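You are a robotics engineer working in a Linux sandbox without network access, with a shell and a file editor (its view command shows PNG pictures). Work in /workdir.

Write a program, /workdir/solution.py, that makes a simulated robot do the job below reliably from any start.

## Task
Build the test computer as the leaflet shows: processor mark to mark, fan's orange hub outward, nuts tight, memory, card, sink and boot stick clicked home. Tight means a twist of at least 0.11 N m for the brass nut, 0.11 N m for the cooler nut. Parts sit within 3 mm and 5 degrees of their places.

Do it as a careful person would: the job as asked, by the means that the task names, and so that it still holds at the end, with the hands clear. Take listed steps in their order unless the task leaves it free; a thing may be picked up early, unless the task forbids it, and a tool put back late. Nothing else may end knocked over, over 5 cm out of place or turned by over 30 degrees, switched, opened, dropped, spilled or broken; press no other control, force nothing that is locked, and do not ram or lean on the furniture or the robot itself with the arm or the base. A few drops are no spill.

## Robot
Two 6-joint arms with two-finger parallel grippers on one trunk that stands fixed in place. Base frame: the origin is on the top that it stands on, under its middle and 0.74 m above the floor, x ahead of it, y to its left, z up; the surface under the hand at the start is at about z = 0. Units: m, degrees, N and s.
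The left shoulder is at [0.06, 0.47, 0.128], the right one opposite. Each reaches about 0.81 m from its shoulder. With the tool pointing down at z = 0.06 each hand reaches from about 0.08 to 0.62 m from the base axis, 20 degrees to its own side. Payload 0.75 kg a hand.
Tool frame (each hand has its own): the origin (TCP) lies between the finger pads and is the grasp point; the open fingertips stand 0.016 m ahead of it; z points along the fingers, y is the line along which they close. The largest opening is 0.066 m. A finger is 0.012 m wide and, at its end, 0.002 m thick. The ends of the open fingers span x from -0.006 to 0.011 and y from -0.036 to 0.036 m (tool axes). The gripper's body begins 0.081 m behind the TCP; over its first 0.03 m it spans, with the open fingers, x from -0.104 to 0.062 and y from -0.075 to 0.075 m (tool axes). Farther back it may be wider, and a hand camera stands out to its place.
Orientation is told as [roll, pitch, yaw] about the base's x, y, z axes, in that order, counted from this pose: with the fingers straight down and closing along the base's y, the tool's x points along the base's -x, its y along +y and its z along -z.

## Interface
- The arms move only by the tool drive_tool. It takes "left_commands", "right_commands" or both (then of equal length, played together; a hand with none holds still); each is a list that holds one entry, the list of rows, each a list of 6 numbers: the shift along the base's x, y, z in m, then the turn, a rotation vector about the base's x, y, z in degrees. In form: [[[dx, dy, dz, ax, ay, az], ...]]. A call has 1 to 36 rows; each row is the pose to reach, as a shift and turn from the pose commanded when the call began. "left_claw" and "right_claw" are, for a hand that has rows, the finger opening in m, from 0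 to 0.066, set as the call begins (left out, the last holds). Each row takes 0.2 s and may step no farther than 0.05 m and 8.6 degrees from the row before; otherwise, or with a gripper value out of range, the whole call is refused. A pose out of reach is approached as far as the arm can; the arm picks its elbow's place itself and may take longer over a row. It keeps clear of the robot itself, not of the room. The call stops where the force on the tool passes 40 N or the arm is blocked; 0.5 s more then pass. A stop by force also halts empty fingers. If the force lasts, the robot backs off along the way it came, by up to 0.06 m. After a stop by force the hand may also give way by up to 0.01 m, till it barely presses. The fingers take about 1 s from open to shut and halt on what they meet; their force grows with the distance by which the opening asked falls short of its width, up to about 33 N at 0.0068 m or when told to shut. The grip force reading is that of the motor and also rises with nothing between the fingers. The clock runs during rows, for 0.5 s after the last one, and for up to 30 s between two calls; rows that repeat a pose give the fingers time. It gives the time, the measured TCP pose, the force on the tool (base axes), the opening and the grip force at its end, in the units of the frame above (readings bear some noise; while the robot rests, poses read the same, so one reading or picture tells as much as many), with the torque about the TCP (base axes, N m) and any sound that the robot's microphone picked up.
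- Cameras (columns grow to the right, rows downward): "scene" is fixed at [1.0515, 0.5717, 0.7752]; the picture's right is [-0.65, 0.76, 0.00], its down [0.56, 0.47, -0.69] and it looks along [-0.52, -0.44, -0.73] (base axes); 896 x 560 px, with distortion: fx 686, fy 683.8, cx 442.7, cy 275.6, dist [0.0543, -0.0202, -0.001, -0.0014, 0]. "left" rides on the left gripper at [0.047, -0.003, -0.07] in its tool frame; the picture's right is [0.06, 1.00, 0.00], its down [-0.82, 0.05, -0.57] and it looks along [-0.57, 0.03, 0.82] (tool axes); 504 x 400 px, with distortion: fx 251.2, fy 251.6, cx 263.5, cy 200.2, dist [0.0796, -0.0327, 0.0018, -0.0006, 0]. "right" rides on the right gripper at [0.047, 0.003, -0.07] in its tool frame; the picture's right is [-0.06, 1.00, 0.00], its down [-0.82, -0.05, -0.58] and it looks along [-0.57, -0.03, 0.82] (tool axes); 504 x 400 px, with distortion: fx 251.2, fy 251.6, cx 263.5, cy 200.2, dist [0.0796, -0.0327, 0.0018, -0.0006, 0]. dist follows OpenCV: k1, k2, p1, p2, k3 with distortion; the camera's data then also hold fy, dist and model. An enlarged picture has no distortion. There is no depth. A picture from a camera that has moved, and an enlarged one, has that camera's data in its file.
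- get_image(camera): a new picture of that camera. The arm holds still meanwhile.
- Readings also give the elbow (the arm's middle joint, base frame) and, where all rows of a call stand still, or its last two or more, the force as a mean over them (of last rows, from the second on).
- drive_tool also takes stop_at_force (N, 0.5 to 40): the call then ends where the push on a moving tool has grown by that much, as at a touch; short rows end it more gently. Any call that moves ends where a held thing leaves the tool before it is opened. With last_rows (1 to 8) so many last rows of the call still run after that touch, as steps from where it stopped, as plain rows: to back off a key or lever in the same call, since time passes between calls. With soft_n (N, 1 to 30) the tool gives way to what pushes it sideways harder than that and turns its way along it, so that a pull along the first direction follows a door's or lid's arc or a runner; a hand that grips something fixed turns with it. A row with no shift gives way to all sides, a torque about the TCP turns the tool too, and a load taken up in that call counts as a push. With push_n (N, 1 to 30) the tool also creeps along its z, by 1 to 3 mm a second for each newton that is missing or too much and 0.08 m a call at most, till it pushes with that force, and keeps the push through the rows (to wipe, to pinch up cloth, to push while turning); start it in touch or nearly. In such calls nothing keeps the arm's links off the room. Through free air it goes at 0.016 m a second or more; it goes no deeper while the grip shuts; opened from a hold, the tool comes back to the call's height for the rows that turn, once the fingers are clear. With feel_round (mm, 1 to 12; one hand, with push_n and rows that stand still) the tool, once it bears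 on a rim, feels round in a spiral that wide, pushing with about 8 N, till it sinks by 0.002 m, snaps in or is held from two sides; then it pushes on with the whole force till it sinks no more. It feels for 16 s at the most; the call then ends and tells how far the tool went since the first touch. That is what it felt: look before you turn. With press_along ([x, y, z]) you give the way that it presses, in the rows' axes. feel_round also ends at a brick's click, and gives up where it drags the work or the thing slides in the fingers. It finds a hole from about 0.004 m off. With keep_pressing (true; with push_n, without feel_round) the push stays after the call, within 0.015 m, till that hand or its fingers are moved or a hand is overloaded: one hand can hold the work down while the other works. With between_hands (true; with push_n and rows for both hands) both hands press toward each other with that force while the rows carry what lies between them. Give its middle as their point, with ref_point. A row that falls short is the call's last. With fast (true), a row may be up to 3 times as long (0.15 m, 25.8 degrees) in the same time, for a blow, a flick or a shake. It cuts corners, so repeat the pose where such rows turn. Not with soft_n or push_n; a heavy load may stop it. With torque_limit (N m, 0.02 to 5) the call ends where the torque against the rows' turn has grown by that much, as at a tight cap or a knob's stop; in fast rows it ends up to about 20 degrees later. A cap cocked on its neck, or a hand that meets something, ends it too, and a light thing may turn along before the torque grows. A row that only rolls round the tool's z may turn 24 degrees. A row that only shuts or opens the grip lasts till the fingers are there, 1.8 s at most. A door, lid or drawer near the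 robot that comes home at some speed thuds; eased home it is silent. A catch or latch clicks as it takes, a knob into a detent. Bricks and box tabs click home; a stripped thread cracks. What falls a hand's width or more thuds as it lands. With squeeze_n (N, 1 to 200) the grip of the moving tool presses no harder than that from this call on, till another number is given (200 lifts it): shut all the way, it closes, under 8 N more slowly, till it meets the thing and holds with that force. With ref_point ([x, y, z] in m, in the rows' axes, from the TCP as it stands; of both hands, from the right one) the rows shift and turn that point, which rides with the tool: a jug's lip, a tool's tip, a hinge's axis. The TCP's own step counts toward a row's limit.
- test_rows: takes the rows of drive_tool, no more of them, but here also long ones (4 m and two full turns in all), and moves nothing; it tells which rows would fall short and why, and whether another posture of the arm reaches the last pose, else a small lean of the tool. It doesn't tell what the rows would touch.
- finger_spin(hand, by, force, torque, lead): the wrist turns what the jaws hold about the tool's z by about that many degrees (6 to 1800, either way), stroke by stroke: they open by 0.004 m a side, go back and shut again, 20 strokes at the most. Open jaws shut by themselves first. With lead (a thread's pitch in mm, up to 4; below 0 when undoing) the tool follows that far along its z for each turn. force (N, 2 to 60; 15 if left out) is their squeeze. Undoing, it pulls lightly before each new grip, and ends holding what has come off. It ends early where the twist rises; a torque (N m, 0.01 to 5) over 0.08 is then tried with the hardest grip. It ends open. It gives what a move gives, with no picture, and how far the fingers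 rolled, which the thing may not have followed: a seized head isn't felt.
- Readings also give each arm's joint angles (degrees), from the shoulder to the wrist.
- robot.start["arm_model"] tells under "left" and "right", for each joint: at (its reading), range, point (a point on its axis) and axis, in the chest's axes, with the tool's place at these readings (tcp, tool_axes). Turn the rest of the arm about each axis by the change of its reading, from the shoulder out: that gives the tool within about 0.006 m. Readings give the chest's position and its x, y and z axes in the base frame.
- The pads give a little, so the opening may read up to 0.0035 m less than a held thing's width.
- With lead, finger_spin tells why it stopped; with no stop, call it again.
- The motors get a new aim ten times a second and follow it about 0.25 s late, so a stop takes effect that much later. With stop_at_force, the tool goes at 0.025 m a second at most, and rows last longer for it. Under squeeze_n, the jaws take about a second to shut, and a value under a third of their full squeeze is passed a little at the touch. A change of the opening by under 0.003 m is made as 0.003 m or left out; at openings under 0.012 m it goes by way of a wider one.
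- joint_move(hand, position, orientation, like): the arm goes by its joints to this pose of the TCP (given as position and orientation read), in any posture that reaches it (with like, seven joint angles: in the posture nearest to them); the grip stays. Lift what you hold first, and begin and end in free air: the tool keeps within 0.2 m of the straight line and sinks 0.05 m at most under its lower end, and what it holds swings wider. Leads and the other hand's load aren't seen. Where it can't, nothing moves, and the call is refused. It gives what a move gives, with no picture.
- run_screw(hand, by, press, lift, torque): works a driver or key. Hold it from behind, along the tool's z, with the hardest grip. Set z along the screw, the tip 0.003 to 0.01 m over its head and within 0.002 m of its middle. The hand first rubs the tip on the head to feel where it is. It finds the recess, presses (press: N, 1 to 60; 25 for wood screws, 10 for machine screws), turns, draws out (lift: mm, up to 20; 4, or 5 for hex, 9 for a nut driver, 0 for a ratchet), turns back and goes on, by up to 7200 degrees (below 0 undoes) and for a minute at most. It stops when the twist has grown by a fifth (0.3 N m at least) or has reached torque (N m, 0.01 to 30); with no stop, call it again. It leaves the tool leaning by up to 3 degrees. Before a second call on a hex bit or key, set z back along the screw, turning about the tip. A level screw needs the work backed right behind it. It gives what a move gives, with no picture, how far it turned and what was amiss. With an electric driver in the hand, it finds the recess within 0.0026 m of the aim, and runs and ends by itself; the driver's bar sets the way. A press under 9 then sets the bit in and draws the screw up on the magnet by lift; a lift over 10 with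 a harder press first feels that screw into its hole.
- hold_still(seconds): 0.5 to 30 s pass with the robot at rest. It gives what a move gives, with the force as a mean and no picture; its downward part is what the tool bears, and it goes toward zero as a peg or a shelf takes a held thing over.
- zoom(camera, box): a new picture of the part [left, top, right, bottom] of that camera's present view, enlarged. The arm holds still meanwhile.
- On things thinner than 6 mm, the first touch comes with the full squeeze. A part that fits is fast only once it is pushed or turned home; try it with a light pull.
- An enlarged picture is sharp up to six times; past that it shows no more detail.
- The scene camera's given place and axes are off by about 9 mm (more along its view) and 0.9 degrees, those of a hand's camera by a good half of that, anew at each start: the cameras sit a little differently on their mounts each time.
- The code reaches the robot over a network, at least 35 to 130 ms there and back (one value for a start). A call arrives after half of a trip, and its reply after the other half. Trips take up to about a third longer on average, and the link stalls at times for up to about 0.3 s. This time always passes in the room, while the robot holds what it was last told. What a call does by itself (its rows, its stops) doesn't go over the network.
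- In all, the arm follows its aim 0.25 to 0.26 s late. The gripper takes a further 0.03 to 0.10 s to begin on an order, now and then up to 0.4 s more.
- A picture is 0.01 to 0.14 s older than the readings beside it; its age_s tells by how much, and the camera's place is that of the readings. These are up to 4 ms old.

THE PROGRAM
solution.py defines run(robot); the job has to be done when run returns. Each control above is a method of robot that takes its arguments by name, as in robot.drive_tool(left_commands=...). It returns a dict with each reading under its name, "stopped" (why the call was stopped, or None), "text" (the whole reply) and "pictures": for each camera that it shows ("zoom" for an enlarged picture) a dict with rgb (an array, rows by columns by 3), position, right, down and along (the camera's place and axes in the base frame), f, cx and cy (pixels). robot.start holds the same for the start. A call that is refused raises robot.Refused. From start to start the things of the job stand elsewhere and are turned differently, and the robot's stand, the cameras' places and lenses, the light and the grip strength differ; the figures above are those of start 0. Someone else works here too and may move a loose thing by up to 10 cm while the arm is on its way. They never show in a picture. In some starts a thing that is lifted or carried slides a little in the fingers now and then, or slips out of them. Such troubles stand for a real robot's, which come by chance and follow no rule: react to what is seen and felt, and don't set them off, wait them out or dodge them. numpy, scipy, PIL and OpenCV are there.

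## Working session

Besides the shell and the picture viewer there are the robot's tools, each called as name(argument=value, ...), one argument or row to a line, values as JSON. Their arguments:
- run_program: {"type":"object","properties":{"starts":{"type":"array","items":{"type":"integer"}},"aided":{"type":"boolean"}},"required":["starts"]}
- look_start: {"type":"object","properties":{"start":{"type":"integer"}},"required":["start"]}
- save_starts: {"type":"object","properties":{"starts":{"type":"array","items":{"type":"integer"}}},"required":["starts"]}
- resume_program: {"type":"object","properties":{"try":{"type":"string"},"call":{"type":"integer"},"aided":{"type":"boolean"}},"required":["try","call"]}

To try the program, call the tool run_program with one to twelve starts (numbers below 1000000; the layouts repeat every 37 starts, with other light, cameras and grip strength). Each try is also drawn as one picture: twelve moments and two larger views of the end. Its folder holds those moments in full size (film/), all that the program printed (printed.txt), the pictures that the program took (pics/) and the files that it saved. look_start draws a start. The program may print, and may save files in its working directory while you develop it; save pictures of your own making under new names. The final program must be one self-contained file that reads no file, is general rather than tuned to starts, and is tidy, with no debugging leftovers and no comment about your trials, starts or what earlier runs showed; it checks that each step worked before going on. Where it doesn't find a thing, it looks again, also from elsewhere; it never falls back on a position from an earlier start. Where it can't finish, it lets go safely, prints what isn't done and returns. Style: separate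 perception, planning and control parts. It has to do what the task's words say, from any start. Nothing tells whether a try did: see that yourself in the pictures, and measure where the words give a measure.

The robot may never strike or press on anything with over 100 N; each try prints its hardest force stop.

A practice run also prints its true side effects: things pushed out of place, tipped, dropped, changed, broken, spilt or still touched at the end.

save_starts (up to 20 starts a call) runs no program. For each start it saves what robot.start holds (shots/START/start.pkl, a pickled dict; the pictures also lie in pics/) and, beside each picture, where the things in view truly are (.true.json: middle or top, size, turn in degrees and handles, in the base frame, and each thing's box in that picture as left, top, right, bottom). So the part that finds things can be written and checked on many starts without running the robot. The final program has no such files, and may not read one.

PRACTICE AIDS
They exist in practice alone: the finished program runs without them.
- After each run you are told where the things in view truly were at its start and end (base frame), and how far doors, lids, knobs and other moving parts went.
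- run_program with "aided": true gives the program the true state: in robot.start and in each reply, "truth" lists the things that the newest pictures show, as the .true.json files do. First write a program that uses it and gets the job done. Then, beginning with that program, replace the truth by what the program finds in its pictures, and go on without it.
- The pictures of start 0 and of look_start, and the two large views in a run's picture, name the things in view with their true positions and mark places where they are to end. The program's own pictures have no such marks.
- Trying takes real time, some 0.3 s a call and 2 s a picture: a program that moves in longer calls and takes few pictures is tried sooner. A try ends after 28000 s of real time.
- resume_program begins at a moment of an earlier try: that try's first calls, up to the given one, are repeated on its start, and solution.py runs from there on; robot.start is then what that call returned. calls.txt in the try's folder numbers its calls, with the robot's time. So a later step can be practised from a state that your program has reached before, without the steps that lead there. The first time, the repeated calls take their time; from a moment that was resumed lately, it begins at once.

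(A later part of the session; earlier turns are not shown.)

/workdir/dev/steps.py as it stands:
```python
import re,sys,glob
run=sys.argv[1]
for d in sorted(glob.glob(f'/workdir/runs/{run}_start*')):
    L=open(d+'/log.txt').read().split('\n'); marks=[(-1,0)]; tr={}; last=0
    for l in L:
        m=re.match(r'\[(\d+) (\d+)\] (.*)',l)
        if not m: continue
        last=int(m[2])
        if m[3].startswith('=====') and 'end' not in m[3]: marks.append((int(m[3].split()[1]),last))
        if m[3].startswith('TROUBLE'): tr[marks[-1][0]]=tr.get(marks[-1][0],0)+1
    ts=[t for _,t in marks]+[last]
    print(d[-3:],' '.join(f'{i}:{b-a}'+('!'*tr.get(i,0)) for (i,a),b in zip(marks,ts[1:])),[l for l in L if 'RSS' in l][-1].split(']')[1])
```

run_program(
  starts=[199,236,203,201,202,186,191,192,185,188,194,195],
)

```text
start 199: the program ran to its end; ended at 856 s after 369 calls; force stops 0; side effects: none; picture: runs/017_start199/film.png
truly, at the start (base frame, m): test frame middle [0.45, -0.06, 0.074], turned 90.0 degrees; main board middle [0.517, -0.38, 0.035], turned 90.0 degrees; coin cell middle [0.597, 0.352, 0.014], turned 90.0 degrees; test processor middle [0.533, 0.175, 0.014], turned 90.0 degrees; contact frame middle [0.457, 0.18, 0.015], turned 90.0 degrees; tower cooler middle [0.36, 0.315, 0.058], turned 90.0 degrees; cooler fan middle [0.36, 0.175, 0.044], turned 90.0 degrees; slim drive middle [0.46, 0.24, 0.054], turned 90.0 degrees; slim drive middle [0.46, 0.28, 0.054], turned 90.0 degrees; brass nut middle [0.595, 0.162, 0.011], turned 90.0 degrees; brass nut middle [0.595, 0.199, 0.011], turned 90.0 degrees; chipset sink middle [0.54, 0.24, 0.013], turned 90.0 degrees; cooler nut middle [0.483, 0.384, 0.012], turned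 90.0 degrees; cooler nut middle [0.587, 0.252, 0.011], turned 120.0 degrees; memory stick middle [0.495, 0.321, 0.024], turned 90.0 degrees; memory stick middle [0.495, 0.359, 0.024], turned 90.0 degrees
truly, at the end (base frame, m): test frame middle [0.414, -0.042, 0.074], turned 90.0 degrees; main board middle [0.415, -0.083, 0.041], turned 90.0 degrees; coin cell middle [0.628, 0.295, 0.006], turned 26.0 degrees; test processor middle [0.539, 0.147, 0.012], turned 86.0 degrees; contact frame middle [0.465, 0.163, 0.012], turned 86.0 degrees; tower cooler middle [0.301, 0.354, 0.05], turned 74.0 degrees; cooler fan middle [0.369, 0.186, 0.046], turned 86.0 degrees; slim drive middle [0.473, 0.237, 0.054], turned 86.0 degrees; slim drive middle [0.476, 0.277, 0.054], turned 86.0 degrees; brass nut middle [0.601, 0.137, 0.011], turned 78.0 degrees; brass nut middle [0.606, 0.159, 0.012], turned -2.0 degrees; chipset sink middle [0.553, 0.209, 0.013], turned 83.0 degrees; cooler nut middle [0.507, 0.378, 0.012], turned 86.0 degrees; cooler nut middle [0.435, -0.032, 0.055], turned 119.0 degrees; memory stick middle [0.514, 0.306, 0.029], turned 86.0 degrees; memory stick middle [0.516, 0.333, 0.023], turned 86.0 degrees
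not done [9, 5, 7]

start 236: the program ran to its end; ended at 834 s after 453 calls; force stops 0; side effects: none; picture: runs/017_start236/film.png
truly, at the start (base frame, m): test frame middle [0.45, -0.06, 0.074], turned 90.0 degrees; main board middle [0.517, -0.38, 0.035], turned 90.0 degrees; coin cell middle [0.597, 0.352, 0.014], turned 90.0 degrees; test processor middle [0.533, 0.175, 0.014], turned 90.0 degrees; contact frame middle [0.457, 0.18, 0.015], turned 90.0 degrees; tower cooler middle [0.36, 0.315, 0.058], turned 90.0 degrees; cooler fan middle [0.36, 0.175, 0.044], turned 90.0 degrees; slim drive middle [0.46, 0.24, 0.054], turned 90.0 degrees; slim drive middle [0.46, 0.28, 0.054], turned 90.0 degrees; brass nut middle [0.595, 0.162, 0.011], turned 90.0 degrees; brass nut middle [0.595, 0.199, 0.011], turned 90.0 degrees; chipset sink middle [0.54, 0.24, 0.013], turned 90.0 degrees; cooler nut middle [0.483, 0.384, 0.012], turned 90.0 degrees; cooler nut middle [0.587, 0.252, 0.011], turned 120.0 degrees; memory stick middle [0.495, 0.321, 0.024], turned 90.0 degrees; memory stick middle [0.495, 0.359, 0.024], turned 90.0 degrees
truly, at the end (base frame, m): test frame middle [0.412, -0.041, 0.074], turned 90.0 degrees; main board middle [0.412, -0.082, 0.041], turned 90.0 degrees; coin cell middle [0.611, 0.345, 0.014], turned 87.0 degrees; test processor middle [0.538, 0.172, 0.014], turned 88.0 degrees; contact frame middle [0.463, 0.179, 0.015], turned 88.0 degrees; tower cooler middle [0.372, 0.318, 0.058], turned 88.0 degrees; cooler fan middle [0.366, 0.177, 0.044], turned 88.0 degrees; slim drive middle [0.469, 0.239, 0.054], turned 88.0 degrees; slim drive middle [0.47, 0.279, 0.054], turned 88.0 degrees; brass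 nut middle [0.601, 0.156, 0.011], turned 89.0 degrees; brass nut middle [0.602, 0.194, 0.011], turned 88.0 degrees; chipset sink middle [0.548, 0.236, 0.013], turned 88.0 degrees; cooler nut middle [0.498, 0.381, 0.012], turned 88.0 degrees; cooler nut middle [0.432, -0.134, 0.055], turned 37.0 degrees; memory stick middle [0.507, 0.319, 0.024], turned 88.0 degrees; memory stick middle [0.509, 0.356, 0.024], turned 88.0 degrees
not done [8]

start 203: the program ran to its end; ended at 518 s after 350 calls; force stops 0; side effects: none; picture: runs/017_start203/film.png
truly, at the start (base frame, m): test frame middle [0.45, -0.06, 0.074], turned 90.0 degrees; main board middle [0.517, -0.38, 0.035], turned 90.0 degrees; coin cell middle [0.597, 0.352, 0.014], turned 90.0 degrees; test processor middle [0.533, 0.175, 0.014], turned 90.0 degrees; contact frame middle [0.457, 0.18, 0.015], turned 90.0 degrees; tower cooler middle [0.36, 0.315, 0.058], turned 90.0 degrees; cooler fan middle [0.36, 0.175, 0.044], turned 90.0 degrees; slim drive middle [0.46, 0.24, 0.054], turned 90.0 degrees; slim drive middle [0.46, 0.28, 0.054], turned 90.0 degrees; brass nut middle [0.634, 0.252, 0.007], turned -100.0 degrees; brass nut middle [0.595, 0.199, 0.011], turned 90.0 degrees; chipset sink middle [0.54, 0.24, 0.013], turned 90.0 degrees; cooler nut middle [0.595, 0.273, 0.011], turned 90.0 degrees; cooler nut middle [0.634, 0.289, 0.007], turned -57.0 degrees; memory stick middle [0.495, 0.321, 0.024], turned 90.0 degrees; memory stick middle [0.495, 0.359, 0.024], turned 90.0 degrees
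truly, at the end (base frame, m): test frame middle [0.413, -0.045, 0.074], turned 89.0 degrees; main board middle [0.412, -0.088, 0.041], turned 89.0 degrees; coin cell middle [0.597, 0.352, 0.014], turned 90.0 degrees; test processor middle [0.533, 0.175, 0.014], turned 90.0 degrees; contact frame middle [0.457, 0.18, 0.015], turned 90.0 degrees; tower cooler middle [0.36, 0.315, 0.058], turned 90.0 degrees; cooler fan middle [0.36, 0.175, 0.044], turned 90.0 degrees; slim drive middle [0.46, 0.24, 0.054], turned 90.0 degrees; slim drive middle [0.46, 0.28, 0.054], turned 90.0 degrees; brass nut middle [0.348, 0.045, 0.146], turned -159.0 degrees; brass nut middle [0.495, 0.012, 0.036], turned 1.0 degrees; chipset sink middle [0.54, 0.24, 0.013], turned 90.0 degrees; cooler nut middle [0.432, -0.036, 0.055], turned 41.0 degrees; cooler nut middle [0.431, -0.14, 0.055], turned -20.0 degrees; memory stick middle [0.495, 0.321, 0.024], turned 90.0 degrees; memory stick middle [0.495, 0.359, 0.024], turned 90.0 degrees
not done []

start 201: the program ran to its end; ended at 853 s after 412 calls; force stops 0; side effects: none; picture: runs/017_start201/film.png
truly, at the start (base frame, m): test frame middle [0.45, -0.06, 0.074], turned 90.0 degrees; main board middle [0.517, -0.38, 0.035], turned 90.0 degrees; coin cell middle [0.597, 0.352, 0.014], turned 90.0 degrees; test processor middle [0.533, 0.175, 0.014], turned 90.0 degrees; contact frame middle [0.457, 0.18, 0.015], turned 90.0 degrees; tower cooler middle [0.36, 0.315, 0.058], turned 90.0 degrees; cooler fan middle [0.36, 0.175, 0.044], turned 90.0 degrees; slim drive middle [0.46, 0.24, 0.054], turned 90.0 degrees; slim drive middle [0.46, 0.28, 0.054], turned 90.0 degrees; brass nut middle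 [0.595, 0.162, 0.011], turned 90.0 degrees; brass nut middle [0.6, 0.394, 0.007], turned 96.0 degrees; chipset sink middle [0.54, 0.24, 0.013], turned 90.0 degrees; cooler nut middle [0.595, 0.273, 0.011], turned 90.0 degrees; memory stick middle [0.495, 0.321, 0.024], turned 90.0 degrees; memory stick middle [0.495, 0.359, 0.024], turned 90.0 degrees; video card middle [0.351, -0.379, 0.06], turned 90.0 degrees
truly, at the end (base frame, m): test frame middle [0.422, -0.047, 0.074], turned 90.0 degrees; main board middle [0.422, -0.088, 0.041], turned 91.0 degrees; coin cell middle [0.597, 0.352, 0.014], turned 90.0 degrees; test processor middle [0.533, 0.175, 0.014], turned 90.0 degrees; contact frame middle [0.457, 0.18, 0.015], turned 90.0 degrees; tower cooler middle [0.36, 0.315, 0.058], turned 90.0 degrees; cooler fan middle [0.36, 0.175, 0.044], turned 90.0 degrees; slim drive middle [0.46, 0.24, 0.054], turned 90.0 degrees; slim drive middle [0.46, 0.28, 0.054], turned 90.0 degrees; brass nut middle [0.503, 0.012, 0.032], turned -19.0 degrees; brass nut middle [0.355, 0.042, 0.151], turned 96.0 degrees; chipset sink middle [0.54, 0.24, 0.013], turned 90.0 degrees; cooler nut middle [0.441, -0.036, 0.055], turned 91.0 degrees; memory stick middle [0.495, 0.321, 0.024], turned 90.0 degrees; memory stick middle [0.495, 0.359, 0.024], turned 90.0 degrees; video card middle [0.351, -0.379, 0.06], turned 90.0 degrees
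not done [9]

start 202: the program ran to its end; ended at 501 s after 366 calls; force stops 0; side effects: none; picture: runs/017_start202/film.png
truly, at the start (base frame, m): test frame middle [0.45, -0.06, 0.074], turned 90.0 degrees; main board middle [0.517, -0.38, 0.035], turned 90.0 degrees; coin cell middle [0.597, 0.352, 0.014], turned 90.0 degrees; test processor middle [0.533, 0.175, 0.014], turned 90.0 degrees; contact frame middle [0.457, 0.18, 0.015], turned 90.0 degrees; tower cooler middle [0.36, 0.315, 0.058], turned 90.0 degrees; cooler fan middle [0.233, 0.222, 0.04], turned 159.0 degrees; slim drive middle [0.46, 0.24, 0.054], turned 90.0 degrees; slim drive middle [0.46, 0.28, 0.054], turned 90.0 degrees; brass nut middle [0.595, 0.162, 0.011], turned 90.0 degrees; brass nut middle [0.595, 0.199, 0.011], turned 90.0 degrees; chipset sink middle [0.54, 0.24, 0.013], turned 90.0 degrees; cooler nut middle [0.622, 0.393, 0.007], turned 130.0 degrees; cooler nut middle [0.595, 0.31, 0.011], turned 90.0 degrees; memory stick middle [0.495, 0.321, 0.024], turned 90.0 degrees; memory stick middle [0.495, 0.359, 0.024], turned 90.0 degrees
truly, at the end (base frame, m): test frame middle [0.419, -0.045, 0.074], turned 90.0 degrees; main board middle [0.419, -0.086, 0.041], turned 90.0 degrees; coin cell middle [0.597, 0.352, 0.014], turned 90.0 degrees; test processor middle [0.533, 0.175, 0.014], turned 90.0 degrees; contact frame middle [0.457, 0.18, 0.015], turned 90.0 degrees; tower cooler middle [0.36, 0.315, 0.058], turned 90.0 degrees; cooler fan middle [0.233, 0.222, 0.04], turned 159.0 degrees; slim drive middle [0.46, 0.24, 0.054], turned 90.0 degrees; slim drive middle [0.46, 0.28, 0.054], turned 90.0 degrees; brass nut middle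 [0.501, 0.013, 0.036], turned 11.0 degrees; brass nut middle [0.339, -0.187, 0.032], turned 61.0 degrees; chipset sink middle [0.54, 0.24, 0.013], turned 90.0 degrees; cooler nut middle [0.439, -0.138, 0.055], turned 38.0 degrees; cooler nut middle [0.439, -0.034, 0.055], turned 46.0 degrees; memory stick middle [0.495, 0.321, 0.024], turned 90.0 degrees; memory stick middle [0.495, 0.359, 0.024], turned 90.0 degrees
not done []

start 186: the program ran to its end; ended at 444 s after 317 calls; force stops 0; side effects: none; picture: runs/017_start186/film.png
truly, at the start (base frame, m): test frame middle [0.45, -0.06, 0.074], turned 90.0 degrees; main board middle [0.517, -0.38, 0.035], turned 90.0 degrees; coin cell middle [0.597, 0.352, 0.014], turned 90.0 degrees; test processor middle [0.533, 0.175, 0.014], turned 90.0 degrees; contact frame middle [0.457, 0.18, 0.015], turned 90.0 degrees; tower cooler middle [0.36, 0.315, 0.058], turned 90.0 degrees; cooler fan middle [0.192, 0.219, 0.04], turned -104.0 degrees; slim drive middle [0.46, 0.24, 0.054], turned 90.0 degrees; slim drive middle [0.46, 0.28, 0.054], turned 90.0 degrees; brass nut middle [0.598, 0.232, 0.011], turned -9.0 degrees; brass nut middle [0.595, 0.199, 0.011], turned 90.0 degrees; chipset sink middle [0.593, 0.311, 0.013], turned -4.0 degrees; cooler nut middle [0.595, 0.273, 0.011], turned 90.0 degrees; cooler nut middle [0.493, 0.394, 0.007], turned -4.0 degrees; memory stick middle [0.495, 0.321, 0.024], turned 90.0 degrees; memory stick middle [0.495, 0.359, 0.024], turned 90.0 degrees
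truly, at the end (base frame, m): test frame middle [0.422, -0.045, 0.074], turned 90.0 degrees; main board middle [0.422, -0.087, 0.041], turned 90.0 degrees; coin cell middle [0.597, 0.352, 0.014], turned 90.0 degrees; test processor middle [0.533, 0.175, 0.014], turned 90.0 degrees; contact frame middle [0.457, 0.18, 0.015], turned 90.0 degrees; tower cooler middle [0.36, 0.315, 0.058], turned 90.0 degrees; cooler fan middle [0.192, 0.219, 0.04], turned -104.0 degrees; slim drive middle [0.46, 0.24, 0.054], turned 90.0 degrees; slim drive middle [0.46, 0.28, 0.054], turned 90.0 degrees; brass nut middle [0.505, 0.013, 0.036], turned -35.0 degrees; brass nut middle [0.356, 0.044, 0.146], turned -9.0 degrees; chipset sink middle [0.593, 0.311, 0.013], turned -4.0 degrees; cooler nut middle [0.442, -0.14, 0.055], turned 98.0 degrees; cooler nut middle [0.442, -0.036, 0.055], turned 7.0 degrees; memory stick middle [0.495, 0.321, 0.024], turned 90.0 degrees; memory stick middle [0.495, 0.359, 0.024], turned 90.0 degrees
not done []

start 191: the program ran to its end; ended at 851 s after 889 calls; force stops 0; side effects: pc memory1 is still touched; picture: runs/017_start191/film.png
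truly, at the start (base frame, m): test frame middle [0.497, -0.02, 0.074], turned 91.0 degrees; main board middle [0.567, -0.339, 0.035], turned 91.0 degrees; coin cell middle [0.639, 0.394, 0.014], turned 91.0 degrees; test processor middle [0.577, 0.216, 0.014], turned 91.0 degrees; contact frame middle [0.501, 0.22, 0.015], turned 91.0 degrees; tower cooler middle [0.402, 0.354, 0.058], turned 91.0 degrees; cooler fan middle [0.404, 0.214, 0.044], turned 91.0 degrees; slim drive middle [0.503, 0.28, 0.054], turned 91.0 degrees; slim drive middle [0.503, 0.32, 0.054], turned 91.0 degrees; brass nut middle [0.678, 0.334, 0.007], turned -174.0 degrees; brass nut middle [0.639, 0.241, 0.011], turned 91.0 degrees; chipset sink middle [0.583, 0.281, 0.013], turned 91.0 degrees; cooler nut middle [0.638, 0.315, 0.011], turned 91.0 degrees; cooler nut middle [0.638, 0.352, 0.011], turned 91.0 degrees; memory stick middle [0.538, 0.361, 0.024], turned 91.0 degrees; memory stick middle [0.537, 0.399, 0.024], turned 91.0 degrees
truly, at the end (base frame, m): test frame middle [0.468, -0.005, 0.074], turned 91.0 degrees; main board middle [0.469, -0.047, 0.041], turned 91.0 degrees; coin cell middle [0.639, 0.394, 0.014], turned 91.0 degrees; test processor middle [0.489, -0.046, 0.031], turned 90.0 degrees; contact frame middle [0.501, 0.22, 0.015], turned 91.0 degrees; tower cooler middle [0.488, -0.047, 0.087], turned 90.0 degrees; cooler fan middle [0.488, -0.08, 0.1], turned 90.0 degrees; slim drive middle [0.503, 0.28, 0.054], turned 91.0 degrees; slim drive middle [0.503, 0.32, 0.054], turned 91.0 degrees; brass nut middle [0.678, 0.334, 0.007], turned -174.0 degrees; brass nut middle [0.639, 0.241, 0.011], turned 91.0 degrees; chipset sink middle [0.583, 0.281, 0.013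], turned 91.0 degrees; cooler nut middle [0.638, 0.315, 0.011], turned 91.0 degrees; cooler nut middle [0.638, 0.352, 0.011], turned 91.0 degrees; memory stick middle [0.491, -0.132, 0.048], turned 91.0 degrees; memory stick middle [0.469, -0.154, 0.055], turned 91.0 degrees
not done [12]

start 192: the program ran to its end; ended at 851 s after 803 calls; force stops 0; side effects: pc memory1 is still touched; picture: runs/017_start192/film.png
truly, at the start (base frame, m): test frame middle [0.5, -0.01, 0.074], turned 90.0 degrees; main board middle [0.567, -0.33, 0.035], turned 90.0 degrees; coin cell middle [0.647, 0.402, 0.014], turned 90.0 degrees; test processor middle [0.583, 0.225, 0.014], turned 90.0 degrees; contact frame middle [0.507, 0.23, 0.015], turned 90.0 degrees; tower cooler middle [0.41, 0.365, 0.058], turned 90.0 degrees; cooler fan middle [0.41, 0.225, 0.044], turned 90.0 degrees; slim drive middle [0.51, 0.29, 0.054], turned 90.0 degrees; slim drive middle [0.51, 0.33, 0.054], turned 90.0 degrees; brass nut middle [0.645, 0.212, 0.011], turned 90.0 degrees; brass nut middle [0.685, 0.315, 0.007], turned -140.0 degrees; chipset sink middle [0.59, 0.29, 0.013], turned 90.0 degrees; cooler nut middle [0.632, 0.293, 0.011], turned -9.0 degrees; cooler nut middle [0.634, 0.34, 0.011], turned -105.0 degrees; memory stick middle [0.545, 0.371, 0.024], turned 90.0 degrees; memory stick middle [0.545, 0.409, 0.024], turned 90.0 degrees
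truly, at the end (base frame, m): test frame middle [0.471, 0.005, 0.074], turned 90.0 degrees; main board middle [0.472, -0.037, 0.041], turned 91.0 degrees; coin cell middle [0.647, 0.402, 0.014], turned 90.0 degrees; test processor middle [0.492, -0.037, 0.031], turned 90.0 degrees; contact frame middle [0.507, 0.23, 0.015], turned 90.0 degrees; tower cooler middle [0.492, -0.037, 0.087], turned 90.0 degrees; cooler fan middle [0.492, -0.069, 0.1], turned 90.0 degrees; slim drive middle [0.51, 0.29, 0.054], turned 90.0 degrees; slim drive middle [0.51, 0.33, 0.054], turned 90.0 degrees; brass nut middle [0.645, 0.212, 0.011], turned 90.0 degrees; brass nut middle [0.685, 0.315, 0.007], turned -140.0 degrees; chipset sink middle [0.59, 0.29, 0.013], turned 90.0 degrees; cooler nut middle [0.632, 0.293, 0.011], turned -9.0 degrees; cooler nut middle [0.634, 0.34, 0.011], turned -105.0 degrees; memory stick middle [0.494, -0.123, 0.048], turned 91.0 degrees; memory stick middle [0.494, -0.143, 0.057], turned 90.0 degrees
not done [12]

start 185: the program ran to its end; ended at 702 s after 470 calls; force stops 0; side effects: none; picture: runs/017_start185/film.png
truly, at the start (base frame, m): test frame middle [0.5, 0.04, 0.074], turned 90.0 degrees; main board middle [0.567, -0.28, 0.035], turned 90.0 degrees; coin cell middle [0.647, 0.452, 0.014], turned 90.0 degrees; test processor middle [0.583, 0.275, 0.014], turned 90.0 degrees; contact frame middle [0.507, 0.28, 0.015], turned 90.0 degrees; tower cooler middle [0.41, 0.415, 0.058], turned 90.0 degrees; cooler fan middle [0.282, 0.313, 0.04], turned -158.0 degrees; slim drive middle [0.51, 0.34, 0.054], turned 90.0 degrees; slim drive middle [0.51, 0.38, 0.054], turned 90.0 degrees; brass nut middle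 [0.645, 0.262, 0.011], turned 90.0 degrees; brass nut middle [0.645, 0.299, 0.011], turned 90.0 degrees; chipset sink middle [0.59, 0.34, 0.013], turned 90.0 degrees; cooler nut middle [0.645, 0.373, 0.011], turned 90.0 degrees; cooler nut middle [0.645, 0.41, 0.011], turned 90.0 degrees; memory stick middle [0.545, 0.421, 0.024], turned 90.0 degrees; memory stick middle [0.545, 0.459, 0.024], turned 90.0 degrees
truly, at the end (base frame, m): test frame middle [0.461, 0.025, 0.074], turned 91.0 degrees; main board middle [0.462, -0.017, 0.041], turned 91.0 degrees; coin cell middle [0.647, 0.452, 0.014], turned 90.0 degrees; test processor middle [0.482, -0.017, 0.031], turned 92.0 degrees; contact frame middle [0.507, 0.28, 0.015], turned 90.0 degrees; tower cooler middle [0.482, -0.016, 0.087], turned 91.0 degrees; cooler fan middle [0.483, -0.049, 0.1], turned 91.0 degrees; slim drive middle [0.51, 0.34, 0.054], turned 90.0 degrees; slim drive middle [0.51, 0.38, 0.054], turned 90.0 degrees; brass nut middle [0.645, 0.262, 0.011], turned 90.0 degrees; brass nut middle [0.645, 0.299, 0.011], turned 90.0 degrees; chipset sink middle [0.59, 0.34, 0.013], turned 90.0 degrees; cooler nut middle [0.482, -0.068, 0.05], turned -40.0 degrees; cooler nut middle [0.645, 0.41, 0.011], turned 90.0 degrees; memory stick middle [0.545, 0.421, 0.024], turned 90.0 degrees; memory stick middle [0.545, 0.459, 0.024], turned 90.0 degrees
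not done []

start 188: the program ran to its end; ended at 624 s after 395 calls; force stops 0; side effects: none; picture: runs/017_start188/film.png
truly, at the start (base frame, m): test frame middle [0.45, -0.06, 0.074], turned 90.0 degrees; main board middle [0.517, -0.38, 0.035], turned 90.0 degrees; coin cell middle [0.597, 0.352, 0.014], turned 90.0 degrees; test processor middle [0.533, 0.175, 0.014], turned 90.0 degrees; contact frame middle [0.457, 0.18, 0.015], turned 90.0 degrees; tower cooler middle [0.35, 0.273, 0.058], turned -106.0 degrees; cooler fan middle [0.36, 0.175, 0.044], turned 90.0 degrees; slim drive middle [0.46, 0.24, 0.054], turned 90.0 degrees; slim drive middle [0.46, 0.28, 0.054], turned 90.0 degrees; brass nut middle [0.595, 0.162, 0.011], turned 90.0 degrees; brass nut middle [0.604, 0.394, 0.007], turned 137.0 degrees; chipset sink middle [0.54, 0.24, 0.013], turned 90.0 degrees; cooler nut middle [0.595, 0.273, 0.011], turned 90.0 degrees; cooler nut middle [0.341, 0.373, 0.011], turned -49.0 degrees; memory stick middle [0.495, 0.321, 0.024], turned 90.0 degrees; memory stick middle [0.495, 0.359, 0.024], turned 90.0 degrees
truly, at the end (base frame, m): test frame middle [0.411, -0.04, 0.074], turned 91.0 degrees; main board middle [0.412, -0.082, 0.041], turned 90.0 degrees; coin cell middle [0.597, 0.352, 0.014], turned 90.0 degrees; test processor middle [0.431, -0.082, 0.031], turned 90.0 degrees; contact frame middle [0.457, 0.18, 0.015], turned 90.0 degrees; tower cooler middle [0.432, -0.083, 0.087], turned 89.0 degrees; cooler fan middle [0.36, 0.175, 0.044], turned 90.0 degrees; slim drive middle [0.46, 0.24, 0.054], turned 90.0 degrees; slim drive middle [0.46, 0.28, 0.054], turned 90.0 degrees; brass nut middle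 [0.595, 0.162, 0.011], turned 90.0 degrees; brass nut middle [0.604, 0.394, 0.007], turned 137.0 degrees; chipset sink middle [0.54, 0.24, 0.013], turned 90.0 degrees; cooler nut middle [0.595, 0.273, 0.011], turned 90.0 degrees; cooler nut middle [0.432, -0.03, 0.05], turned -172.0 degrees; memory stick middle [0.495, 0.321, 0.024], turned 90.0 degrees; memory stick middle [0.495, 0.359, 0.024], turned 90.0 degrees
not done []

start 194: the program ran to its end; ended at 519 s after 390 calls; force stops 0; side effects: none; picture: runs/017_start194/film.png
truly, at the start (base frame, m): test frame middle [0.451, -0.051, 0.074], turned 89.0 degrees; main board middle [0.514, -0.372, 0.035], turned 89.0 degrees; coin cell middle [0.603, 0.359, 0.014], turned 89.0 degrees; test processor middle [0.536, 0.183, 0.014], turned 89.0 degrees; contact frame middle [0.46, 0.188, 0.015], turned 89.0 degrees; tower cooler middle [0.365, 0.324, 0.058], turned 89.0 degrees; cooler fan middle [0.363, 0.185, 0.044], turned 89.0 degrees; slim drive middle [0.464, 0.248, 0.054], turned 89.0 degrees; slim drive middle [0.465, 0.288, 0.054], turned 89.0 degrees; brass nut middle [0.633, 0.132, 0.007], turned -7.0 degrees; brass nut middle [0.599, 0.206, 0.011], turned 89.0 degrees; chipset sink middle [0.544, 0.248, 0.013], turned 89.0 degrees; cooler nut middle [0.6, 0.28, 0.011], turned 89.0 degrees; cooler nut middle [0.6, 0.317, 0.011], turned 89.0 degrees; memory stick middle [0.5, 0.329, 0.024], turned 89.0 degrees; memory stick middle [0.5, 0.367, 0.024], turned 89.0 degrees
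truly, at the end (base frame, m): test frame middle [0.422, -0.036, 0.074], turned 90.0 degrees; main board middle [0.422, -0.078, 0.041], turned 90.0 degrees; coin cell middle [0.602, 0.359, 0.014], turned 89.0 degrees; test processor middle [0.536, 0.183, 0.014], turned 89.0 degrees; contact frame middle [0.46, 0.189, 0.015], turned 89.0 degrees; tower cooler middle [0.365, 0.325, 0.058], turned 89.0 degrees; cooler fan middle [0.363, 0.185, 0.044], turned 89.0 degrees; slim drive middle [0.477, 0.078, 0.066], turned 90.0 degrees; slim drive middle [0.464, 0.289, 0.054], turned 89.0 degrees; brass nut middle [0.633, 0.132, 0.007], turned -7.0 degrees; brass nut middle [0.599, 0.206, 0.011], turned 89.0 degrees; chipset sink middle [0.544, 0.248, 0.013], turned 89.0 degrees; cooler nut middle [0.599, 0.28, 0.011], turned 89.0 degrees; cooler nut middle [0.6, 0.317, 0.011], turned 89.0 degrees; memory stick middle [0.443, -0.164, 0.048], turned 90.0 degrees; memory stick middle [0.5, 0.367, 0.024], turned 89.0 degrees
not done []

start 195: the program ran to its end; ended at 559 s after 356 calls; force stops 0; side effects: none; picture: runs/017_start195/film.png
truly, at the start (base frame, m): test frame middle [0.4, -0.06, 0.074], turned 90.0 degrees; main board middle [0.467, -0.38, 0.035], turned 90.0 degrees; coin cell middle [0.547, 0.352, 0.014], turned 90.0 degrees; test processor middle [0.483, 0.175, 0.014], turned 90.0 degrees; contact frame middle [0.407, 0.18, 0.015], turned 90.0 degrees; tower cooler middle [0.31, 0.315, 0.058], turned 90.0 degrees; cooler fan middle [0.31, 0.175, 0.044], turned 90.0 degrees; slim drive middle [0.41, 0.24, 0.054], turned 90.0 degrees; slim drive middle [0.41, 0.28, 0.054], turned 90.0 degrees; brass nut middle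 [0.545, 0.162, 0.011], turned 90.0 degrees; brass nut middle [0.545, 0.199, 0.011], turned 90.0 degrees; chipset sink middle [0.49, 0.24, 0.013], turned 90.0 degrees; cooler nut middle [0.53, 0.277, 0.011], turned 94.0 degrees; cooler nut middle [0.545, 0.31, 0.011], turned 90.0 degrees; memory stick middle [0.445, 0.321, 0.024], turned 90.0 degrees; memory stick middle [0.445, 0.359, 0.024], turned 90.0 degrees
truly, at the end (base frame, m): test frame middle [0.4, -0.06, 0.074], turned 90.0 degrees; main board middle [0.401, -0.102, 0.041], turned 90.0 degrees; coin cell middle [0.484, -0.107, 0.037], turned -90.0 degrees; test processor middle [0.483, 0.175, 0.014], turned 90.0 degrees; contact frame middle [0.407, 0.18, 0.015], turned 90.0 degrees; tower cooler middle [0.422, -0.101, 0.086], turned 90.0 degrees; cooler fan middle [0.421, -0.133, 0.1], turned 90.0 degrees; slim drive middle [0.41, 0.24, 0.054], turned 90.0 degrees; slim drive middle [0.41, 0.28, 0.054], turned 90.0 degrees; brass nut middle [0.545, 0.162, 0.011], turned 90.0 degrees; brass nut middle [0.545, 0.199, 0.011], turned 90.0 degrees; chipset sink middle [0.49, 0.24, 0.013], turned 90.0 degrees; cooler nut middle [0.53, 0.277, 0.011], turned 94.0 degrees; cooler nut middle [0.545, 0.31, 0.011], turned 90.0 degrees; memory stick middle [0.445, 0.321, 0.024], turned 90.0 degrees; memory stick middle [0.445, 0.359, 0.024], turned 90.0 degrees
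not done []
```

```bash
cd /workdir; wc -l src/*.py; ./py dev/steps.py 017
```

```text
   232 src/a_geometry.py
   222 src/b_models.py
   174 src/b_parts.py
   549 src/c_vision.py
    79 src/d_kinematics.py
   248 src/e_estimate.py
   206 src/f_eyes.py
   715 src/g_planning.py
   251 src/h_control.py
   494 src/i_skills.py
   246 src/j_job.py
  3416 total
185 -1:75 0:103! 5:62 7:73 9:315 10:74  RSS 441 cpu 122.06
186 -1:137 0:37 8:37 9:61 2:34 14:138  RSS 571 cpu 116.65
188 -1:75 0:112! 5:119! 7:74 8:244  RSS 526 cpu 121.94
191 -1:62 0:29 5:60 7:66 10:150! 11:66 12:418!!!  RSS 473 cpu 153.39
192 -1:68 0:29 5:61 7:93 10:75 11:408!!!!! 12:117!  RSS 349 cpu 126.59
194 -1:68 0:39 11:158! 16:125! 15:129!  RSS 457 cpu 142.28
195 -1:62 0:101! 13:127! 3:70 7:63 10:136!  RSS 489 cpu 227.78
199 -1:137 0:46 8:41 9:632!!!!!!!  RSS 583 cpu 488.65
201 -1:66 0:38 1:65 2:209 14:58 8:32 9:385!  RSS 366 cpu 389.38
202 -1:70 0:41 8:38 9:72 1:229 2:51  RSS 377 cpu 57.48
203 -1:64 0:27 1:175 2:43 14:119 8:28 9:62  RSS 368 cpu 65.8
236 -1:188 0:33 8:400!!!!!!!! 9:54 1:159  RSS 554 cpu 299.83
```

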